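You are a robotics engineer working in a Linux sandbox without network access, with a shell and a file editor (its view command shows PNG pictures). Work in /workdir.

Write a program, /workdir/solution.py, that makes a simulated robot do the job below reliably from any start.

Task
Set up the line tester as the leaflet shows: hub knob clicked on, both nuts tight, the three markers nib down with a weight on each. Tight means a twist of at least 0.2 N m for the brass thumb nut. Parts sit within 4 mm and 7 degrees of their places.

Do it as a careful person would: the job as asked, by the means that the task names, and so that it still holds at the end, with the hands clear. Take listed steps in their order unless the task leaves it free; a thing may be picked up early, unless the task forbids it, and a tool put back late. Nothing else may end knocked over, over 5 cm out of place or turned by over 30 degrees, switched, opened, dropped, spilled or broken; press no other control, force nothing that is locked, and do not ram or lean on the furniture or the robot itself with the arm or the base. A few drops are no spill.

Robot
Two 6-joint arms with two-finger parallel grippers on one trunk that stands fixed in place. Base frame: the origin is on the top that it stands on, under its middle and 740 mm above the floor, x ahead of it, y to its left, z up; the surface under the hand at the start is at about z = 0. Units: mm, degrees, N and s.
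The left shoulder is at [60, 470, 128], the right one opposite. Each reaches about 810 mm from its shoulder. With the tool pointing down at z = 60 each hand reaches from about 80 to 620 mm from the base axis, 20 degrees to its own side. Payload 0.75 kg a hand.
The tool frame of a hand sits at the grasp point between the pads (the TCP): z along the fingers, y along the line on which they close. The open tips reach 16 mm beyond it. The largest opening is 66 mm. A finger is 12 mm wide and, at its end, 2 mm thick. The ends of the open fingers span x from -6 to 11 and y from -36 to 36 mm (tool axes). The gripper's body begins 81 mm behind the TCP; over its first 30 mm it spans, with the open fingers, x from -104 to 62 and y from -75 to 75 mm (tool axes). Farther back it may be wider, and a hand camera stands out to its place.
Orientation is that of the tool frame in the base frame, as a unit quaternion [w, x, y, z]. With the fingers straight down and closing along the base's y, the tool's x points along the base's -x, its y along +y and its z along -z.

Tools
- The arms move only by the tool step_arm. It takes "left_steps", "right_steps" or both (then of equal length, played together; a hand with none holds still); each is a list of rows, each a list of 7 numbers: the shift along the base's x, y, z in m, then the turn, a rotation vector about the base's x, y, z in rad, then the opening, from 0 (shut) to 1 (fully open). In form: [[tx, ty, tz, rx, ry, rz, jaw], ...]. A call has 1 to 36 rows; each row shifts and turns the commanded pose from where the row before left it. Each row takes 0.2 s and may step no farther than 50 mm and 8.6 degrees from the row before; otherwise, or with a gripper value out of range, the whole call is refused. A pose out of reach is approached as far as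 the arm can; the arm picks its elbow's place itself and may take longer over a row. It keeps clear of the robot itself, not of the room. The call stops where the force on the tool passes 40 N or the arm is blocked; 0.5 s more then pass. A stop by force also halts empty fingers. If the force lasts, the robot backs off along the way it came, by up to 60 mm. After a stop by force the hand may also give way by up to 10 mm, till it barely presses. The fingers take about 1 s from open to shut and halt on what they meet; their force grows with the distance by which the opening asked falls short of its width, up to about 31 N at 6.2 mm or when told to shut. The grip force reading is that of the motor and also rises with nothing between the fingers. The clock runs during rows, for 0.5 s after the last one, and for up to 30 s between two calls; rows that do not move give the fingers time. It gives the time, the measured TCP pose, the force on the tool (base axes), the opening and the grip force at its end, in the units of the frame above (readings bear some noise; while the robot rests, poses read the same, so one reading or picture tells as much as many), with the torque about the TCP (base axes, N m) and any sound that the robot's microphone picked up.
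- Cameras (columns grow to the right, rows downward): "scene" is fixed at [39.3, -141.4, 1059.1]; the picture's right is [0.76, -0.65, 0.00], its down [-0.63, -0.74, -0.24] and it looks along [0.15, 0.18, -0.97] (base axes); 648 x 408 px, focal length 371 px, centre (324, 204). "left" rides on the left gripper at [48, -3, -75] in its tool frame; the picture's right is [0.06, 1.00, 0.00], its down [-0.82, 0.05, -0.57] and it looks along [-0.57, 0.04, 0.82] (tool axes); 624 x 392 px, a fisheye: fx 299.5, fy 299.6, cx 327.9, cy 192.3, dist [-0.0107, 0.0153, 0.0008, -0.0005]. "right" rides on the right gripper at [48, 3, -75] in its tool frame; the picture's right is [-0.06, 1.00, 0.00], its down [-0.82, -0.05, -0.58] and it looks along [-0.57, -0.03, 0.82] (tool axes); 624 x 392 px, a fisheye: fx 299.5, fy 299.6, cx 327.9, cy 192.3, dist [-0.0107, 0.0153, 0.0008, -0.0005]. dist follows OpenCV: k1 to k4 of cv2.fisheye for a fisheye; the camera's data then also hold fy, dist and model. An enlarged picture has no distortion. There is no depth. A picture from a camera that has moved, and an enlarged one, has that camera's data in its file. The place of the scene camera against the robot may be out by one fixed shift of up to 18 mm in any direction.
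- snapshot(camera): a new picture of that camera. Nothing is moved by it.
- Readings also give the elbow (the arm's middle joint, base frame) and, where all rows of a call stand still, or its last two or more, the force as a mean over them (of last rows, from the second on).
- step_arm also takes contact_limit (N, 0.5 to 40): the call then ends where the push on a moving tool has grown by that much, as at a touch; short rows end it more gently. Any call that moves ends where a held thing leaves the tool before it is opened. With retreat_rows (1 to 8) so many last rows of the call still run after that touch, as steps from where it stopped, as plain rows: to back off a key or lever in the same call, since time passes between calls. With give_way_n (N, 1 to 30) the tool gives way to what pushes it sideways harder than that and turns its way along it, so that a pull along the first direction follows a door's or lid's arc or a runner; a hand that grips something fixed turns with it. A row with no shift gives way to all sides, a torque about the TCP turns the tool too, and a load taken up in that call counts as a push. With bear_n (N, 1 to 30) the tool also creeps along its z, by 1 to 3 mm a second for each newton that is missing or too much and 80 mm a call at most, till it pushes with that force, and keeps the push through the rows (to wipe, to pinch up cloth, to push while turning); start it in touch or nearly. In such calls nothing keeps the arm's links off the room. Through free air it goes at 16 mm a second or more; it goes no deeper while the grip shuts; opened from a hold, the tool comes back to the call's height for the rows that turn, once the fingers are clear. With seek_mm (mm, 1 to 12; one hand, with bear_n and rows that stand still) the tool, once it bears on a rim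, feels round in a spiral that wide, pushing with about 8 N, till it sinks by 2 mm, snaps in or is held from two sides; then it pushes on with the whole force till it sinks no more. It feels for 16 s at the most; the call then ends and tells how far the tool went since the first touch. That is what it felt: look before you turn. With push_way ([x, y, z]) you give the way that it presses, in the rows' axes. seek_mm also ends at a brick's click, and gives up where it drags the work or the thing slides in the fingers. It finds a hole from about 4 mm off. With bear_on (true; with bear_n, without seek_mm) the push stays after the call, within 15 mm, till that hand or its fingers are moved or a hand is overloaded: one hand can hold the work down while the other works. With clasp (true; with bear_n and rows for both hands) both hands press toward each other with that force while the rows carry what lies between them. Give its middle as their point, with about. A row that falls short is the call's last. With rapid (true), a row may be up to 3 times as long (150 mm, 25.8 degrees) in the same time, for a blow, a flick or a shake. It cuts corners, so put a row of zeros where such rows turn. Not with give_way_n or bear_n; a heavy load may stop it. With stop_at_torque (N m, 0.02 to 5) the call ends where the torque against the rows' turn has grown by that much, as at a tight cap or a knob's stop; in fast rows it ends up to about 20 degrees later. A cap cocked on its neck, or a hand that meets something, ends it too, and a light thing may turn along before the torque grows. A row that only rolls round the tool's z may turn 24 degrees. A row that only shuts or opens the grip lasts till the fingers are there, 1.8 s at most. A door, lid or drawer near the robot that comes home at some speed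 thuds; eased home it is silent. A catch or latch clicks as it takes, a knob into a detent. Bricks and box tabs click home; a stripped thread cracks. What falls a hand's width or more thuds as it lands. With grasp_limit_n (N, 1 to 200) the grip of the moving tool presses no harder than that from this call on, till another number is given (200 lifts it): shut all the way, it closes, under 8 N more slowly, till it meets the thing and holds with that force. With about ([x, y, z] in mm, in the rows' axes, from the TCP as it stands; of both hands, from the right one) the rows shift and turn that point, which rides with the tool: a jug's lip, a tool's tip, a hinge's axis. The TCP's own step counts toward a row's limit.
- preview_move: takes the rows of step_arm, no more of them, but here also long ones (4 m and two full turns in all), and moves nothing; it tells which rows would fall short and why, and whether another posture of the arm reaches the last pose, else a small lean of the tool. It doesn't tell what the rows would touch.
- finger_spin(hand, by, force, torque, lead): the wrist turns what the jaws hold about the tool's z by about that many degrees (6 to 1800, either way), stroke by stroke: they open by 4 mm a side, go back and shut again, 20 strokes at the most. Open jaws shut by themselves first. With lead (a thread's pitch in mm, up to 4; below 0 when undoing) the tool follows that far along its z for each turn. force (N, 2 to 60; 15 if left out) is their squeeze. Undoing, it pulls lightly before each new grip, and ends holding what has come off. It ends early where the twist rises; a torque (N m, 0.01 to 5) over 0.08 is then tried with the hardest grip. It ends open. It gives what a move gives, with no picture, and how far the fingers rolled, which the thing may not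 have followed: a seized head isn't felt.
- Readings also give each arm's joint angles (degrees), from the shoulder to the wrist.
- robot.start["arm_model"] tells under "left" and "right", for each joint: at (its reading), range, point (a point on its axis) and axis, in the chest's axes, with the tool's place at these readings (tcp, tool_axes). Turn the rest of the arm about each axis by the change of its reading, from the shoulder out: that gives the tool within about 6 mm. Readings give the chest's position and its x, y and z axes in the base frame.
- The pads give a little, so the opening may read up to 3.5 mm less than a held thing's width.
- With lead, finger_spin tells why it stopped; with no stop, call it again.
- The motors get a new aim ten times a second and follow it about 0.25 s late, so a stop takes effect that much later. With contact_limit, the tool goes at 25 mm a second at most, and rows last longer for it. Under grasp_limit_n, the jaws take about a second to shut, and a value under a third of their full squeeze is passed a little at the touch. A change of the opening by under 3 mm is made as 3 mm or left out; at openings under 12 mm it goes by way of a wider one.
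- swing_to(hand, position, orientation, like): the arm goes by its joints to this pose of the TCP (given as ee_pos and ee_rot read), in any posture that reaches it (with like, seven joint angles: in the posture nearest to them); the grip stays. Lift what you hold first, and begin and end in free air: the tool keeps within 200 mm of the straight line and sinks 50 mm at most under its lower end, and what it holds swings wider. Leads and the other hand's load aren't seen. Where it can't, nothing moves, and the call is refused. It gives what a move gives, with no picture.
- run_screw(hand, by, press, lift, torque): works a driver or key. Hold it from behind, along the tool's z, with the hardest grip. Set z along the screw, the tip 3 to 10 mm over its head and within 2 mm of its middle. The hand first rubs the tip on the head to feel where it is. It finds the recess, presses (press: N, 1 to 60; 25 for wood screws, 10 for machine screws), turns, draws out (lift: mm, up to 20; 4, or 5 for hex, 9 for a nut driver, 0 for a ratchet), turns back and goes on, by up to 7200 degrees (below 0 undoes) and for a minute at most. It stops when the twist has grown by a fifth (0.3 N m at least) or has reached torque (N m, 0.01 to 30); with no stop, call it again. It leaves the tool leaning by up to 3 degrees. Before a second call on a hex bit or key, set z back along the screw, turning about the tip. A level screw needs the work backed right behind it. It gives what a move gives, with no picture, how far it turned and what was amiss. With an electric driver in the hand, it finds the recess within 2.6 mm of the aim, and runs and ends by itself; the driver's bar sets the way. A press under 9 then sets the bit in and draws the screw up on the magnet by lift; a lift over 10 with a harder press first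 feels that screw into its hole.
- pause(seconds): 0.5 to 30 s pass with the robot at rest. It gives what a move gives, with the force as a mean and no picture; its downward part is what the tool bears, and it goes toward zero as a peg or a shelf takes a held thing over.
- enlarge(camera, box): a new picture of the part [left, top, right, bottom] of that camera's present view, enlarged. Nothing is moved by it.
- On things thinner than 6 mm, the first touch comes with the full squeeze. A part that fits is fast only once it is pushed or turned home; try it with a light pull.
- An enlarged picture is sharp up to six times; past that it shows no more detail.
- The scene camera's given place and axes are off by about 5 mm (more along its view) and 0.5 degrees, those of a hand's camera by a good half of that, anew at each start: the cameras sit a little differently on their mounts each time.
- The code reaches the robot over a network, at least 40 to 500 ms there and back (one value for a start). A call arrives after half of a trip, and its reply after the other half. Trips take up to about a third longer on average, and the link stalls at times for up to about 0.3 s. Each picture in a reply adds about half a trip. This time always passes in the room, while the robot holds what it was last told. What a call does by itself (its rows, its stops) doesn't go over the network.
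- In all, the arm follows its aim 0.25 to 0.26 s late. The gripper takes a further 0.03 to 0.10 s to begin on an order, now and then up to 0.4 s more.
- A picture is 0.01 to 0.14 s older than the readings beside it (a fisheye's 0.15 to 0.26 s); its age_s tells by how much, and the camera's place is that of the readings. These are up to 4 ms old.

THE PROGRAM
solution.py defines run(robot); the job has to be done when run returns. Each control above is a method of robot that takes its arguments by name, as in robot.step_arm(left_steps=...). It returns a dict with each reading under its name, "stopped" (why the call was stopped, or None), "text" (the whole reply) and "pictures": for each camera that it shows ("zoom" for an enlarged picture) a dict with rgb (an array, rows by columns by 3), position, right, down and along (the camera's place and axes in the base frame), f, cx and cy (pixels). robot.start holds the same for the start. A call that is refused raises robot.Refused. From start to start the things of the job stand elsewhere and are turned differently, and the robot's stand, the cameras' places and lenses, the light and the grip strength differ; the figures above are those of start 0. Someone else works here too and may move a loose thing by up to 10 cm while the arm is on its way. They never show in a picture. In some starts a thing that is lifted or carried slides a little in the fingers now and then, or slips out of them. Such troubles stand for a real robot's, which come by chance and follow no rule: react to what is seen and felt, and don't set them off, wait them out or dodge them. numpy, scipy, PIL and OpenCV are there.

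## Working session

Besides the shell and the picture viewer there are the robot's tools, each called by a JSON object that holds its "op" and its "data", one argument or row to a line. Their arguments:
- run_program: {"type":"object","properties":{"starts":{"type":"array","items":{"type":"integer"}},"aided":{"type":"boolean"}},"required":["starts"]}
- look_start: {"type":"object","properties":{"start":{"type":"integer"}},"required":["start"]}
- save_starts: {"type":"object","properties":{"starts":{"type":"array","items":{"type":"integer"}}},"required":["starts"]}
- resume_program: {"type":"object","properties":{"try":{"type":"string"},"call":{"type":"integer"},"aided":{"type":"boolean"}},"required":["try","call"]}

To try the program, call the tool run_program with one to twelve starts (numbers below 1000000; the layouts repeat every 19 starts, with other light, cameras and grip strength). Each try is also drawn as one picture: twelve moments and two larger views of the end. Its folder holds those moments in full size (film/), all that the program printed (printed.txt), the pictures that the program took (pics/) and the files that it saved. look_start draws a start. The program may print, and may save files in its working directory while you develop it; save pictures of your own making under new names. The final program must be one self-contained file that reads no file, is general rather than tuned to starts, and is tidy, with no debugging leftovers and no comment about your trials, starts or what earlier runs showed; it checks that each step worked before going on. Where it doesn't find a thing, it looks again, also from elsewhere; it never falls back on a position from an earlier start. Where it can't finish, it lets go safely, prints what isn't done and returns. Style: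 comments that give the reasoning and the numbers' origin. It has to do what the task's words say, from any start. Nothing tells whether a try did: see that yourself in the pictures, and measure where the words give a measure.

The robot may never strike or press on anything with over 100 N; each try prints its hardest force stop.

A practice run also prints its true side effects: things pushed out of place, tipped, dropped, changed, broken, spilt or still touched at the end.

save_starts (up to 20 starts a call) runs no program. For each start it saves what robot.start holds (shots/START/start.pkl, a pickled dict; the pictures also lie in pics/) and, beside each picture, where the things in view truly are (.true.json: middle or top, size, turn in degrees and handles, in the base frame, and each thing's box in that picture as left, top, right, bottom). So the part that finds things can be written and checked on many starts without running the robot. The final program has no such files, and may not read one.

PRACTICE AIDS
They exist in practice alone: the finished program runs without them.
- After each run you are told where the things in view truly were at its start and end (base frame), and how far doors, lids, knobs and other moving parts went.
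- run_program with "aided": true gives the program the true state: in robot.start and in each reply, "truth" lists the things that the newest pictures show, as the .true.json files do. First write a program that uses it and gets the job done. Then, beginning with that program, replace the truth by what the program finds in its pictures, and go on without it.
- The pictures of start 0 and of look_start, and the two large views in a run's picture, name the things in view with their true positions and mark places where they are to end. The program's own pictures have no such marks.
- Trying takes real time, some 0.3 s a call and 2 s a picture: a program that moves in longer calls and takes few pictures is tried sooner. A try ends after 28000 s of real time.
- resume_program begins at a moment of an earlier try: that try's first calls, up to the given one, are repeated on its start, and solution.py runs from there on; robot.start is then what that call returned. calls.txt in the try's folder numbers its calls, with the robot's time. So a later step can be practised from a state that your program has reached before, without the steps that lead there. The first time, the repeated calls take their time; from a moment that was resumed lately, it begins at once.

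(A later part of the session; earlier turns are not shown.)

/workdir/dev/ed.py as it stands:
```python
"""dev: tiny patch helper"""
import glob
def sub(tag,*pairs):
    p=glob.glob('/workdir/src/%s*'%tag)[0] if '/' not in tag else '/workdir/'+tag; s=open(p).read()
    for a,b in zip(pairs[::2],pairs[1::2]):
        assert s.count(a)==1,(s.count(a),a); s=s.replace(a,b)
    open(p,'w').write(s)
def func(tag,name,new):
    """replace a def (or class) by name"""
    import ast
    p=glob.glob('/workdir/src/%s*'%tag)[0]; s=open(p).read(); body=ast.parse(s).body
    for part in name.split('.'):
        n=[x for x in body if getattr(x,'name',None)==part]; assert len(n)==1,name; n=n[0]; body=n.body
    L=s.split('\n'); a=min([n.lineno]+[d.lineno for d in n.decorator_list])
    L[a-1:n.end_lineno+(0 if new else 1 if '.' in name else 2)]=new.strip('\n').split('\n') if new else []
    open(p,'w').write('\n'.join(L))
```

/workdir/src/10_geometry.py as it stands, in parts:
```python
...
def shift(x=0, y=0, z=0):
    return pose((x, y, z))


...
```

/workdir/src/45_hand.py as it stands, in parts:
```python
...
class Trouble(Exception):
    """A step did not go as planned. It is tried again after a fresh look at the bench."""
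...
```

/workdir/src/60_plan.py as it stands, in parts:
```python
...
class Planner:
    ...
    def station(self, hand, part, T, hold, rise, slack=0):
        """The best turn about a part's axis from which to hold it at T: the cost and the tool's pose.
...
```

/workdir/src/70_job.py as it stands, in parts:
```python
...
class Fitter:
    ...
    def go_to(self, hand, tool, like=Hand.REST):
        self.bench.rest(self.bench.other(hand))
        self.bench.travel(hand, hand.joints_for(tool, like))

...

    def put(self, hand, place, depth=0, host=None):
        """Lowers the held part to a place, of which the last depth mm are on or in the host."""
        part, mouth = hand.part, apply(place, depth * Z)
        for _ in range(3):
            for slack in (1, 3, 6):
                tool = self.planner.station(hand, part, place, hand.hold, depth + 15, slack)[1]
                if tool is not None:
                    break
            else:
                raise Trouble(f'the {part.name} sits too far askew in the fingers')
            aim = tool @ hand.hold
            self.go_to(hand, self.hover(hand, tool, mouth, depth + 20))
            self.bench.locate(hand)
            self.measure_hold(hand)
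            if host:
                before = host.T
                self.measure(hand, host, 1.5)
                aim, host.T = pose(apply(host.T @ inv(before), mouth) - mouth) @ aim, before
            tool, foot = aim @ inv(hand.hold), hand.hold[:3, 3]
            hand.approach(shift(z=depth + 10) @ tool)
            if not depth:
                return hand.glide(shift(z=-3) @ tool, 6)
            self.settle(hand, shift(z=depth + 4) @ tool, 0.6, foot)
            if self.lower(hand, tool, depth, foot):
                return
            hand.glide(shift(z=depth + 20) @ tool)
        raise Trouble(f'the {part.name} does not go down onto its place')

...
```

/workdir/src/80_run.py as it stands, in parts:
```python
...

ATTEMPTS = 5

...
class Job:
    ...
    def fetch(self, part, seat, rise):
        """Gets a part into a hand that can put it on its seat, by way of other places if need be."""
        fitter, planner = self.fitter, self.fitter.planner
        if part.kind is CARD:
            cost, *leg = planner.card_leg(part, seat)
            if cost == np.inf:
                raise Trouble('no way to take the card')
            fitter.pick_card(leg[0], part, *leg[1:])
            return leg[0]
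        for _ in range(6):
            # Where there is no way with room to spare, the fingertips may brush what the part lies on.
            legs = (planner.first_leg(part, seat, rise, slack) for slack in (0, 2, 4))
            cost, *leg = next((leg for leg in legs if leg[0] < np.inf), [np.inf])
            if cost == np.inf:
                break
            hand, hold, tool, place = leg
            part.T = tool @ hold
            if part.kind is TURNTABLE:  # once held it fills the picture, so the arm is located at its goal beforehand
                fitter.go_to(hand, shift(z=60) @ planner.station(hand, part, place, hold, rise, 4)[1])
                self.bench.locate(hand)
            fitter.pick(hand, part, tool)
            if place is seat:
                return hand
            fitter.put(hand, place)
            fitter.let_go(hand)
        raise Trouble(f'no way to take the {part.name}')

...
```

```bash
cd /workdir && cat > tmp/e.py <<'EOF'
from ed import *
sub('80',"""            if part.kind is TURNTABLE:  # once held it fills the picture, so the arm is located at its goal beforehand
                fitter.go_to(hand, shift(z=60) @ planner.station(hand, part, place, hold, rise, 4)[1])
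""","""            if part.kind is TURNTABLE:  # once held it fills the picture, so the arm is located at its goal beforehand
                fitter.go_to(hand, shift(z=60) @ fitter.tool_for(hand, part, place, hold, rise))
""","ATTEMPTS = 5","ATTEMPTS = 7")
sub('70',"""            for slack in (1, 3, 6):
                tool = self.planner.station(hand, part, place, hand.hold, depth + 15, slack)[1]
                if tool is not None:
                    break
            else:
                raise Trouble(f'the {part.name} sits too far askew in the fingers')
""","""            tool = self.tool_for(hand, part, place, hand.hold, depth + 15)
""","""    def put(self, hand, place, depth=0, host=None):""","""    def tool_for(self, hand, part, place, hold, rise):
        for slack in (1, 3, 6):
            tool = self.planner.station(hand, part, place, hold, rise, slack)[1]
            if tool is not None:
                return tool
        raise Trouble(f'the {part.name} sits too far askew in the fingers')

    def put(self, hand, place, depth=0, host=None):""")
EOF
dev/py tmp/e.py && cat src/45_hand.py
```

```text
# ---------------------------------------------------------------------------
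# The hand: its shape, its moves and its camera.
# ---------------------------------------------------------------------------

OPEN = 66.0
# Sections through a finger, measured with the other hand's camera: z, the span of x, and the
# inner and outer face counted from half the opening.
FINGER = np.array([(15.6, -1.5, 8.5, 0, 1.7), (-4.4, -8.7, 11.8, 0.5, 12.2), (-38, -20, 17, 3, 21),
                   (-50, -27, 27, 3, 23), (-78, -19, 19, 3, 23)])
# The fingers' rail, its drive, the two cameras and the wrist.
PALM = [Box((-20, -75, -108), (20, 75, -80)), Box((0, -30, -108), (38, 30, -80)),
        Box((43, -13, -95), (63, 13, -70)), Box((-104, -22, -140), (-55, 22, -92)),
        Box((-33, -33, -230), (33, 33, -108))]
PAD = np.array([2.5, 0, 9])  # where on the pads a part's axis is to lie
TIP = np.array([3.3, 0, 15.8])  # the end of the shut fingers
AHEAD = np.array([0, -0.36, 1])  # in a hand camera's axes, the middle of the band that the fingers leave free


class Trouble(Exception):
    """A step did not go as planned. It is tried again after a fresh look at the bench."""


class NoWay(Trouble):
    """Raised before anything has moved."""


@functools.lru_cache(None)
def gripper(opening):
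    """The gripper as solids, to tell what it hides."""
    sections = [[(x, opening / 2 + y, z) for x in (x0 - 1, x1 + 1) for y in (y0 - 0.5, y1 + 1)]
                for z, x0, x1, y0, y1 in FINGER + [1, 0, 0, 0, 0]]
    fingers = [Hull(np.array(a + b) * [1, side, 1]) for a, b in zip(sections, sections[1:]) for side in (-1, 1)]
    return Body(fingers + [PALM[0], *PALM[3:]])


@functools.lru_cache(None)
def gripper_skin(opening):
    """Points on the gripper, and the room that each wants: none at the tips, 7 mm at the palm."""
    points = []
    for z in (15.6, 12, 8, 4, 0, -4.4, -10, -16, -23, -30, -38, -44, -50, -60, -70):
        x0, x1, y0, y1 = (np.interp(-z, -FINGER[:, 0], FINGER[:, k]) for k in range(1, 5))
        points += [(x, side * (opening / 2 + y), z) for x in np.linspace(x0, x1, 3 if z > 0 else 5)
                   for y in (y0, y1) for side in (-1, 1)]
    for box in PALM:
        grid = np.array(list(itertools.product(*(np.linspace(a, b, int((b - a) / 22) + 2)
                                                 for a, b in zip(box.low, box.high)))))
        points += grid[box.distance(grid) > -1].tolist()
    points = np.array(points)
    return points, np.interp(-points[:, 2], (-16, 10, 80), (0, 1, 7))


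def eased(count):
    return (1 - np.cos(np.arange(1, count + 1) * np.pi / count)) / 2


def droop(q):
    """How far the arm's own weight turns each joint past its command (command against reading)."""
    forearm = q[1] + q[2]
    return DEG * np.array([0, 0.8 * np.sin(q[1] + 0.2) + 0.5 * np.sin(forearm) + 0.1, 0.4 * np.sin(forearm),
                           -0.7 * np.sin(forearm) * np.sin(q[3]) * np.sin(q[4]),
                           0.7 * (np.cos(forearm) * np.sin(q[4]) + np.sin(forearm) * np.cos(q[3]) * np.cos(q[4])), 0])


class Hand:
    """One arm. q is what its joints read, and T where its tool then truly is."""

    DRAG = np.array([0.18, 0.6, 0.28, 0.2, 0.2, 0.2]) * DEG  # friction stops a joint this far short
    REST = np.array([0, -18, 92, 0, 100, 0]) * DEG  # folded up beside the board, the tool 300 mm high
    LEVEL = np.array([0, -25, 135, 0, -25, 0]) * DEG  # the same with the wrist bent up, for the card

    def __init__(self, robot, side):
        self.robot, self.side = robot, side
        self.kinematics = Kinematics(robot.start, side)
        self.calibration = Calibration(self.kinematics)
        self.q = self.kinematics.from_reading(robot.start[side + '_joint angles'])
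        self.snaps = 0  # how often a push fit was heard to go home
        self.read(robot.start)
        picture = robot.start['pictures'][side]
        self.lens = Lens(picture)
        self.mount = self.given_mount = inv(self.kinematics.forward(self.q)) @ View(picture).T
        self.jaw, self.trim = OPEN, np.zeros(6)
        self.part = self.hold = self.source = None  # what is in the fingers, its pose in the tool's frame, and where it lay
        self.taken_at = None  # the tool's pose when it was picked up
        self.lose_track()

    @property
    def T(self):
        return self.calibration.true_pose(self.q)

    @property
    def aim(self):
        return self.calibration.true_pose(self.wanted)

    def read(self, reply):
        axes = Rotation.from_quat(np.roll(reply[self.side + '_ee_rot'], -1)).as_matrix()
        q = self.kinematics.inverse(pose(reply[self.side + '_ee_pos'], axes),
                                    self.kinematics.from_reading(reply[self.side + '_joint angles']))
        self.q = self.q if q is None else q
        self.width = reply[self.side + '_grip_width']
        self.twist = -np.dot(reply[self.side + '_ft_torque'], axes[:, 2])
        self.snaps += bool(re.search('heard.*(snap|click)', reply.get('text', '')))
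        return reply

    def lose_track(self):
        """After a stop or a move of the robot's own, its command is known only from the readings."""
        self.wanted, self.heading, self.in_step = self.q, np.zeros(6), False
        self.command = self.kinematics.forward(self.q - droop(self.q))

    def swing_to(self, q):
        """Rows are relative; this is the one call that sets the command outright."""
        command = self.kinematics.forward(q - droop(q))
        try:
            self.read(self.robot.swing_to(
                hand=self.side, position=command[:3, 3].tolist(), like=self.kinematics.to_reading(q),
                orientation=np.roll(Rotation.from_matrix(command[:3, :3]).as_quat(), 1).tolist()))
        except self.robot.Refused:
            return False
        self.lose_track()
        if length(self.q - q) < 5 * DEG:
            self.wanted, self.command, self.in_step = q, command, True
        return self.in_step

    def get_in_step(self):
        """If this is refused, the estimate is still good to a few mm, which the next approach takes up."""
        return self.in_step or self.swing_to(self.wanted)

    def play(self, rows, **options):
        for k in range(0, len(rows), 36):
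            steps = [[*map(float, row), self.jaw / OPEN] for row in rows[k:k + 36]]
            reply = self.read(self.robot.step_arm(**{self.side + '_steps': steps}, **options))
            if reply['stopped'] or 'out of reach' in reply['text']:
                self.lose_track()
                if 'torque grew' in reply['text']:
                    break
                if self.part and 'left the tool' in reply['text']:
                    self.part.T, self.part = self.T @ self.hold, None
                raise Trouble(f'the {self.side} arm stopped: {reply["stopped"] or "out of reach"}')
        return reply

    def follow(self, postures, still=1):
        """Goes through the postures, one a row, with the command set ahead by droop and friction."""
        rows = []
        for q in postures:
            self.heading = np.clip(self.heading + (q - self.wanted) / (0.1 * DEG), -1, 1)
            command = self.kinematics.forward(q - droop(q) + self.heading * self.DRAG + self.trim)
            step = difference(command, self.command)
            count = int(max(length(step[:3]) / 48, length(step[3:]) / (8.4 * DEG))) + 1
            rows += [step * [1e-3, 1e-3, 1e-3, 1, 1, 1] / count] * count
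            self.wanted, self.command = q, command
        return self.play(rows + [np.zeros(6)] * still)

    def swing(self, a, b, pace=22):
        """Postures from a to b, on average about pace mm apart at the hand, slow at both ends."""
        span = length((b - a) * [450, 450, 350, 200, 200, 220])
        return [a + (b - a) * share for share in eased(int(span / pace) + 2)] if span > 0.5 else []

    def joints_for(self, T, near=None):
        q = self.calibration.joints_for(T, self.wanted if near is None else near)
        if self.kinematics.room(q) < -3:
            raise Trouble(f'a pose is out of the {self.side} arm\'s reach')
        return q

    def glide(self, T, pace=8, still=1):
        """Moves the tool straight to T."""
        start = self.aim
        step = difference(T, start)
        count = int((length(step[:3]) + 150 * length(step[3:])) / pace) + 2
        return self.follow([self.joints_for(between(start, T, share)) for share in eased(count)], still)

    def approach(self, T, run_up=12):
        """Comes down to T from run_up mm above it, and returns by how much the tool missed it.

        A joint with friction ends in the same place only if it comes from the same side. So each
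        gets a short run-up in the sense in which it is to go on, and what it misses by is added
        to its command from then on.
        """
        q = self.joints_for(T)
        run = q - self.joints_for(shift(z=run_up) @ T, q)
        run = np.where(run < 0, -1, 1) * np.maximum(np.abs(run), 0.4 * DEG)
        self.follow(self.swing(self.wanted, q - run, 14) + [q - run * rest for rest in (1, 0.6, 0.3, 0.1, 0)], 2)
        # Only part of it: the encoders count in steps of 0.09 degrees, which is 0.7 mm at the hand.
        self.trim = np.clip(self.trim + 0.6 * (q - self.q), -2 * DEG, 2 * DEG)
        return difference(self.T, T)

    def slacken(self):
        """Takes the allowance for friction out of the command, so that the arm follows what it holds."""
        self.heading = np.zeros(6)
        self.follow([self.wanted], 0)

    def roll(self, turn, pace=23, still=0, **options):
        """Turns the last joint alone, pace degrees a row. Returns whether it got there before a twist stopped it."""
        count, axis = int(abs(turn) / DEG / pace) + 1, self.command[:3, 2]
        self.command, self.wanted = self.command @ pose(axes=rz(turn)), self.wanted + turn * np.eye(6)[5]
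        return not self.play([np.r_[0, 0, 0, axis * turn / count]] * count + [np.zeros(6)] * still, **options)['stopped']

    def set_jaw(self, opening):
        self.jaw = float(np.clip(opening, 0, OPEN))
        return self.play([np.zeros(6)] * 2)

    def body(self):
        return gripper(round(self.width)).at(self.T)

    def links(self):
        """The upper arm and the forearm, as generous drums."""
        joints = [self.kinematics.shoulder, *self.kinematics.chain(self.q)[:2]]
        return [LINK.at(pose(a, align(Z, b - a))) for a, b in zip(joints, joints[1:])]

    def skin(self, q, opening):
        """Points on the gripper and in the forearm at a posture, and the room that each wants."""
        T = self.calibration.true_pose(q)
        points, room = gripper_skin(round(opening))
        forearm = np.linspace(self.kinematics.chain(q)[0], apply(T, -HAND * Z), 9)
        return np.vstack([apply(T, points), forearm]), np.r_[room, np.full(9, 50)]

    def look(self, point, radius):
        """A picture of so many mm round a point."""
        local = apply(inv(self.T @ self.mount), point)
        return self.picture(local, np.clip(radius / max(local[2], 1), 0.17, 0.95))

    def picture(self, direction, half):
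        view = View(self.robot.enlarge(camera=self.side, box=self.lens.box(direction, half))['pictures']['zoom'])
        q = self.kinematics.inverse(view.T @ inv(self.given_mount), self.q)
        self.q = self.q if q is None else q
        self.calibration.move_to(self.q)
        return self.place(view)

    def place(self, view):
        view.T = self.T @ self.mount
        if self.part:
            self.part.T = self.T @ self.hold
        view.screens = [self.body()]
        return view

    def find_own_fingers(self):
        """The camera sits some mm off its given place; the fingertips' outline tells where."""
        sights = []
        for opening in (20, OPEN):
            self.set_jaw(opening)
            view = self.look(apply(self.T, 10 * Z), 52)
            view.T = self.given_mount
            near, far = (np.array([x, self.width / 2 - 0.16, 15.6]) for x in (8.5, -1.5))
            outer = near + 1.7 * Y
            outline = [(near, far), (near, outer), (far, far + (-7.2, 2, -20)), (outer, outer + (3.3, 10.5, -20))]
            edges = [line(a * (1, side, 1), b * (1, side, 1), 1.2) for a, b in outline for side in (-1, 1)]
            sights.append((view, *map(np.vstack, zip(*edges))))
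        fits = []
        for offset in itertools.product((-2.5, 0, 2.5), (-2.5, 0, 2.5), (-2, 2)):
            start = pose(self.given_mount[:3, :3] @ offset)
            fit = Fit([(v, apply(start, p), t) for v, p, t in sights], any_way(3, 0.1), self.given_mount[:3, 3], 7)
            fits.append((fit.share, fit.motion @ start))
        share, motion = max(fits, key=lambda entry: entry[0])
        if share > 0.7:
            self.mount = inv(motion) @ self.given_mount
        return share > 0.7


LINK = Body([Drum(55, -40, 340, seen=False)])
```

{"op": "run_program", "data": {
  "starts": [8,15,9,3],
  "aided": true
}}

```text
start 8: the program ran to its end; ended at 4003 s after 1788 calls; force stops 1, the hardest at 46 N; side effects: none; picture: runs/017_start8/film.png
truly, at the start (base frame, mm): bearing ring middle [503.0, -127.0, 11.0], turned -85.0 degrees; black turntable middle [401.0, 340.0, 24.0], turned -90.0 degrees; round test card middle [409.0, -200.0, 40.0], turned -90.0 degrees; spacer sleeve middle [336.0, -94.0, 38.0], turned -175.0 degrees; spacer sleeve middle [266.0, -256.0, 38.0], turned -112.0 degrees; yellow bridge middle [209.0, 70.0, 25.0], turned -90.0 degrees; guide bush middle [216.0, -222.0, 23.0], turned -77.0 degrees; black sample marker middle [268.0, 345.0, 82.0], turned -90.0 degrees; steel weight middle [199.0, 319.0, 20.0], turned -8.0 degrees; guide bush middle [216.0, -140.0, 23.0], turned 71.0 degrees; blue sample marker middle [268.0, 286.0, 82.0], turned -90.0 degrees; steel weight middle [357.0, 476.0, 12.0], turned 175.0 degrees; guide bush middle [344.0, -361.0, 14.0], turned -106.0 degrees; red sample marker middle [268.0, 405.0, 82.0], turned -90.0 degrees; steel weight middle [200.0, 477.0, 12.0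], turned 170.0 degrees; red hub knob middle [214.0, -275.0, 21.0], turned -90.0 degrees
truly, at the end (base frame, mm): black turntable middle [354.0, 68.0, 46.0], turned -136.0 degrees; round test card middle [354.0, 68.0, 40.0], turned -89.0 degrees; spacer sleeve middle [354.0, -47.0, 50.0], turned -39.0 degrees; spacer sleeve middle [353.0, 181.0, 50.0], turned 123.0 degrees; yellow bridge middle [354.0, 67.0, 85.0], turned -90.0 degrees; guide bush middle [352.0, 99.0, 98.0], turned 122.0 degrees; black sample marker middle [353.0, 142.0, 101.0], turned -118.0 degrees; guide bush middle [354.0, 142.0, 93.0], turned -122.0 degrees; steel weight middle [338.0, 80.0, 161.0], turned 76.0 degrees; guide bush middle [353.0, 12.0, 93.0], turned 34.0 degrees; red sample marker middle [353.0, 11.0, 116.0], turned 59.0 degrees; steel weight middle [511.0, 286.0, 15.0], turned -84.0 degrees; brass thumb nut middle [354.0, -47.0, 98.0], turned -38.0 degrees; brass thumb nut middle [353.0, 181.0, 98.0], turned -49.0 degrees; duster middle [346.0, -469.0, 19.0], its own corners [[262.0, -515.0, 3.0], [261.0, -414.0, 3.0], [445.0, -413.0, 3.0], [359.0, -588.0, 4.0]], 30% lying open; tester leaflet middle [619.0, 270.0, 133.0], turned -90.0 degrees
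Trouble: the right arm stopped: stopped in row 36 (right hand): the force on the tool passed its limit at 46 N (the readings are from after the stop); the commanded pose is now the measured one.
Trouble: the weight does not sit in its place.
Trouble: the weight is not where it was put.
Trouble: the weight is not where it was.
Trouble: the weight is not where it was.
Trouble: the weight is not where it was.
Trouble: the weight is not where it was.
Trouble: the weight is not where it was.
Giving up: 7 attempts have failed.
Not done: weight, weight.

start 15: the program ran to its end; ended at 4847 s after 1971 calls; force stops 0; side effects: none; picture: runs/017_start15/film.png
truly, at the start (base frame, mm): bearing ring middle [279.0, -275.0, 13.0], turned -90.0 degrees; black turntable middle [401.0, 340.0, 24.0], turned -90.0 degrees; round test card middle [409.0, -200.0, 40.0], turned -90.0 degrees; spacer sleeve middle [266.0, -210.0, 38.0], turned 12.0 degrees; spacer sleeve middle [408.0, -323.0, 29.0], turned 179.0 degrees; yellow bridge middle [209.0, 70.0, 25.0], turned -90.0 degrees; guide bush middle [214.0, -105.0, 23.0], turned -90.0 degrees; black sample marker middle [268.0, 345.0, 82.0], turned -90.0 degrees; steel weight middle [299.0, 477.0, 13.0], turned -178.0 degrees; guide bush middle [326.0, -259.0, 23.0], turned 174.0 degrees; blue sample marker middle [268.0, 286.0, 82.0], turned -90.0 degrees; steel weight middle [211.0, 345.0, 20.0], turned -90.0 degrees; guide bush middle [214.0, -219.0, 23.0], turned -90.0 degrees; red sample marker middle [268.0, 405.0, 82.0], turned -90.0 degrees; steel weight middle [211.0, 285.0, 20.0], turned -90.0 degrees; red hub knob middle [186.0, -322.0, 17.0], turned -65.0 degrees
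truly, at the end (base frame, mm): bearing ring middle [355.0, 69.0, 25.0], turned 120.0 degrees; black turntable middle [355.0, 69.0, 44.0], turned -139.0 degrees; round test card middle [355.0, 69.0, 38.0], turned -134.0 degrees; spacer sleeve middle [357.0, -45.0, 50.0], turned 134.0 degrees; spacer sleeve middle [354.0, 183.0, 50.0], turned 91.0 degrees; yellow bridge middle [355.0, 70.0, 85.0], turned -89.0 degrees; guide bush middle [353.0, 144.0, 96.0], turned 117.0 degrees; black sample marker middle [350.0, 144.0, 106.0], turned -92.0 degrees; steel weight middle [350.0, 16.0, 173.0], turned 124.0 degrees; guide bush middle [355.0, 15.0, 93.0], turned 32.0 degrees; blue sample marker middle [352.0, 103.0, 107.0], turned 55.0 degrees; steel weight middle [345.0, 101.0, 173.0], turned -169.0 degrees; guide bush middle [354.0, 103.0, 95.0], turned 120.0 degrees; red sample marker middle [354.0, 15.0, 108.0], turned 22.0 degrees; steel weight middle [336.0, 146.0, 170.0], turned -149.0 degrees; red hub knob middle [355.0, 69.0, 51.0], turned 43.0 degrees
Trouble: no way to take the nut.
Trouble: no nut is to be seen.
Trouble: the weight is not where it was.
Trouble: the weight is not where it was.
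Trouble: the weight is not where it was.
Trouble: no weight is to be seen.
Trouble: the weight is not where it was.
Trouble: the weight is not where it was.
Trouble: the weight is not where it was.
Giving up: 7 attempts have failed.
Not done: weight, weight, weight.

start 9: the program ran to its end; ended at 3604 s after 1757 calls; force stops 0; side effects: none; picture: runs/017_start9/film.png
truly, at the start (base frame, mm): bearing ring middle [338.0, -123.0, 13.0], turned -131.0 degrees; black turntable middle [401.0, 340.0, 24.0], turned -90.0 degrees; round test card middle [409.0, -200.0, 40.0], turned -90.0 degrees; spacer sleeve middle [285.0, -97.0, 38.0], turned -37.0 degrees; spacer sleeve middle [537.0, -61.0, 10.0], turned -79.0 degrees; yellow bridge middle [209.0, 70.0, 25.0], turned -90.0 degrees; guide bush middle [476.0, -118.0, 23.0], turned -56.0 degrees; black sample marker middle [268.0, 345.0, 82.0], turned -90.0 degrees; steel weight middle [231.0, 391.0, 20.0], turned 88.0 degrees; guide bush middle [214.0, -162.0, 23.0], turned -90.0 degrees; blue sample marker middle [268.0, 286.0, 82.0], turned -90.0 degrees; steel weight middle [215.0, 444.0, 20.0], turned 31.0 degrees; guide bush middle [190.0, -307.0, 23.0], turned 50.0 degrees; red sample marker middle [268.0, 405.0, 82.0], turned -90.0 degrees; steel weight middle [231.0, 336.0, 20.0], turned -71.0 degrees; red hub knob middle [412.0, -341.0, 14.0], turned -12.0 degrees
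truly, at the end (base frame, mm): bearing ring middle [357.0, 70.0, 25.0], turned 154.0 degrees; black turntable middle [357.0, 70.0, 44.0], turned -138.0 degrees; round test card middle [358.0, 70.0, 38.0], turned -95.0 degrees; spacer sleeve middle [356.0, -44.0, 50.0], turned 171.0 degrees; spacer sleeve middle [357.0, 184.0, 50.0], turned 76.0 degrees; yellow bridge middle [358.0, 70.0, 85.0], turned -90.0 degrees; black sample marker middle [355.0, 144.0, 107.0], turned -2.0 degrees; steel weight middle [349.0, 101.0, 173.0], turned 159.0 degrees; guide bush middle [357.0, 103.0, 94.0], turned 17.0 degrees; blue sample marker middle [355.0, 103.0, 107.0], turned 41.0 degrees; steel weight middle [355.0, 16.0, 173.0], turned 152.0 degrees; guide bush middle [357.0, 15.0, 93.0], turned -94.0 degrees; red sample marker middle [356.0, 15.0, 108.0], turned 69.0 degrees; steel weight middle [345.0, 144.0, 172.0], turned 149.0 degrees; red hub knob middle [357.0, 70.0, 51.0], turned 24.0 degrees; brass thumb nut middle [356.0, -44.0, 98.0], turned 45.0 degrees
Trouble: the card does not go over the hub.
Trouble: the weight is not where it was.
Trouble: a pose is out of the left arm's reach.
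Trouble: no weight is to be seen.
Trouble: no weight is to be seen.
Trouble: no weight is to be seen.
Trouble: no weight is to be seen.
Trouble: the weight is not where it was.
Giving up: 7 attempts have failed.
Not done: weight, weight.

start 3: the program ran to its end; ended at 2055 s after 920 calls; force stops 0; side effects: none; picture: runs/017_start3/film.png
truly, at the start (base frame, mm): bearing ring middle [508.0, -143.0, 10.0], turned -84.0 degrees; black turntable middle [401.0, 240.0, 24.0], turned -90.0 degrees; round test card middle [409.0, -300.0, 40.0], turned -90.0 degrees; spacer sleeve middle [279.0, -205.0, 38.0], turned -90.0 degrees; spacer sleeve middle [230.0, -442.0, 10.0], turned -175.0 degrees; yellow bridge middle [209.0, -30.0, 25.0], turned -90.0 degrees; guide bush middle [570.0, -222.0, 14.0], turned 78.0 degrees; black sample marker middle [268.0, 245.0, 82.0], turned -90.0 degrees; steel weight middle [274.0, 346.0, 20.0], turned 116.0 degrees; guide bush middle [214.0, -262.0, 23.0], turned -90.0 degrees; blue sample marker middle [268.0, 185.0, 82.0], turned -90.0 degrees; steel weight middle [207.0, 374.0, 12.0], turned -6.0 degrees; guide bush middle [224.0, -313.0, 23.0], turned -63.0 degrees; red sample marker middle [268.0, 305.0, 82.0], turned -90.0 degrees; steel weight middle [216.0, 218.0, 20.0], turned -107.0 degrees; red hub knob middle [283.0, -379.0, 21.0], turned 146.0 degrees
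truly, at the end (base frame, mm): bearing ring middle [359.0, -29.0, 25.0], turned 42.0 degrees; black turntable middle [360.0, -30.0, 44.0], turned 30.0 degrees; round test card middle [360.0, -30.0, 38.0], turned -84.0 degrees; spacer sleeve middle [360.0, -144.0, 50.0], turned -75.0 degrees; spacer sleeve middle [207.0, -450.0, 10.0], turned -178.0 degrees; yellow bridge middle [209.0, -30.0, 25.0], turned -90.0 degrees; guide bush middle [570.0, -222.0, 14.0], turned 78.0 degrees; black sample marker middle [268.0, 245.0, 82.0], turned -90.0 degrees; steel weight middle [274.0, 346.0, 20.0], turned 116.0 degrees; guide bush middle [214.0, -262.0, 23.0], turned -90.0 degrees; blue sample marker middle [268.0, 186.0, 82.0], turned -90.0 degrees; steel weight middle [207.0, 374.0, 12.0], turned -6.0 degrees; guide bush middle [224.0, -313.0, 23.0], turned -63.0 degrees; red sample marker middle [268.0, 305.0, 82.0], turned -90.0 degrees; steel weight middle [216.0, 218.0, 20.0], turned -107.0 degrees; red hub knob middle [360.0, -30.0, 51.0], turned 171.0 degrees
Trouble: the right arm stopped: stopped in row 9 (right hand): the held thing left the tool; the commanded pose is now the measured one.
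Trouble: no way to take the sleeve.
Trouble: no way to take the sleeve.
Trouble: no way to take the sleeve.
Trouble: no way to take the sleeve.
Trouble: no way to take the sleeve.
Trouble: no way to take the sleeve.
Giving up: 7 attempts have failed.
Not done: sleeve, bridge, nut, nut, bush, bush, bush, black marker, blue marker, red marker, weight, weight, weight.
```

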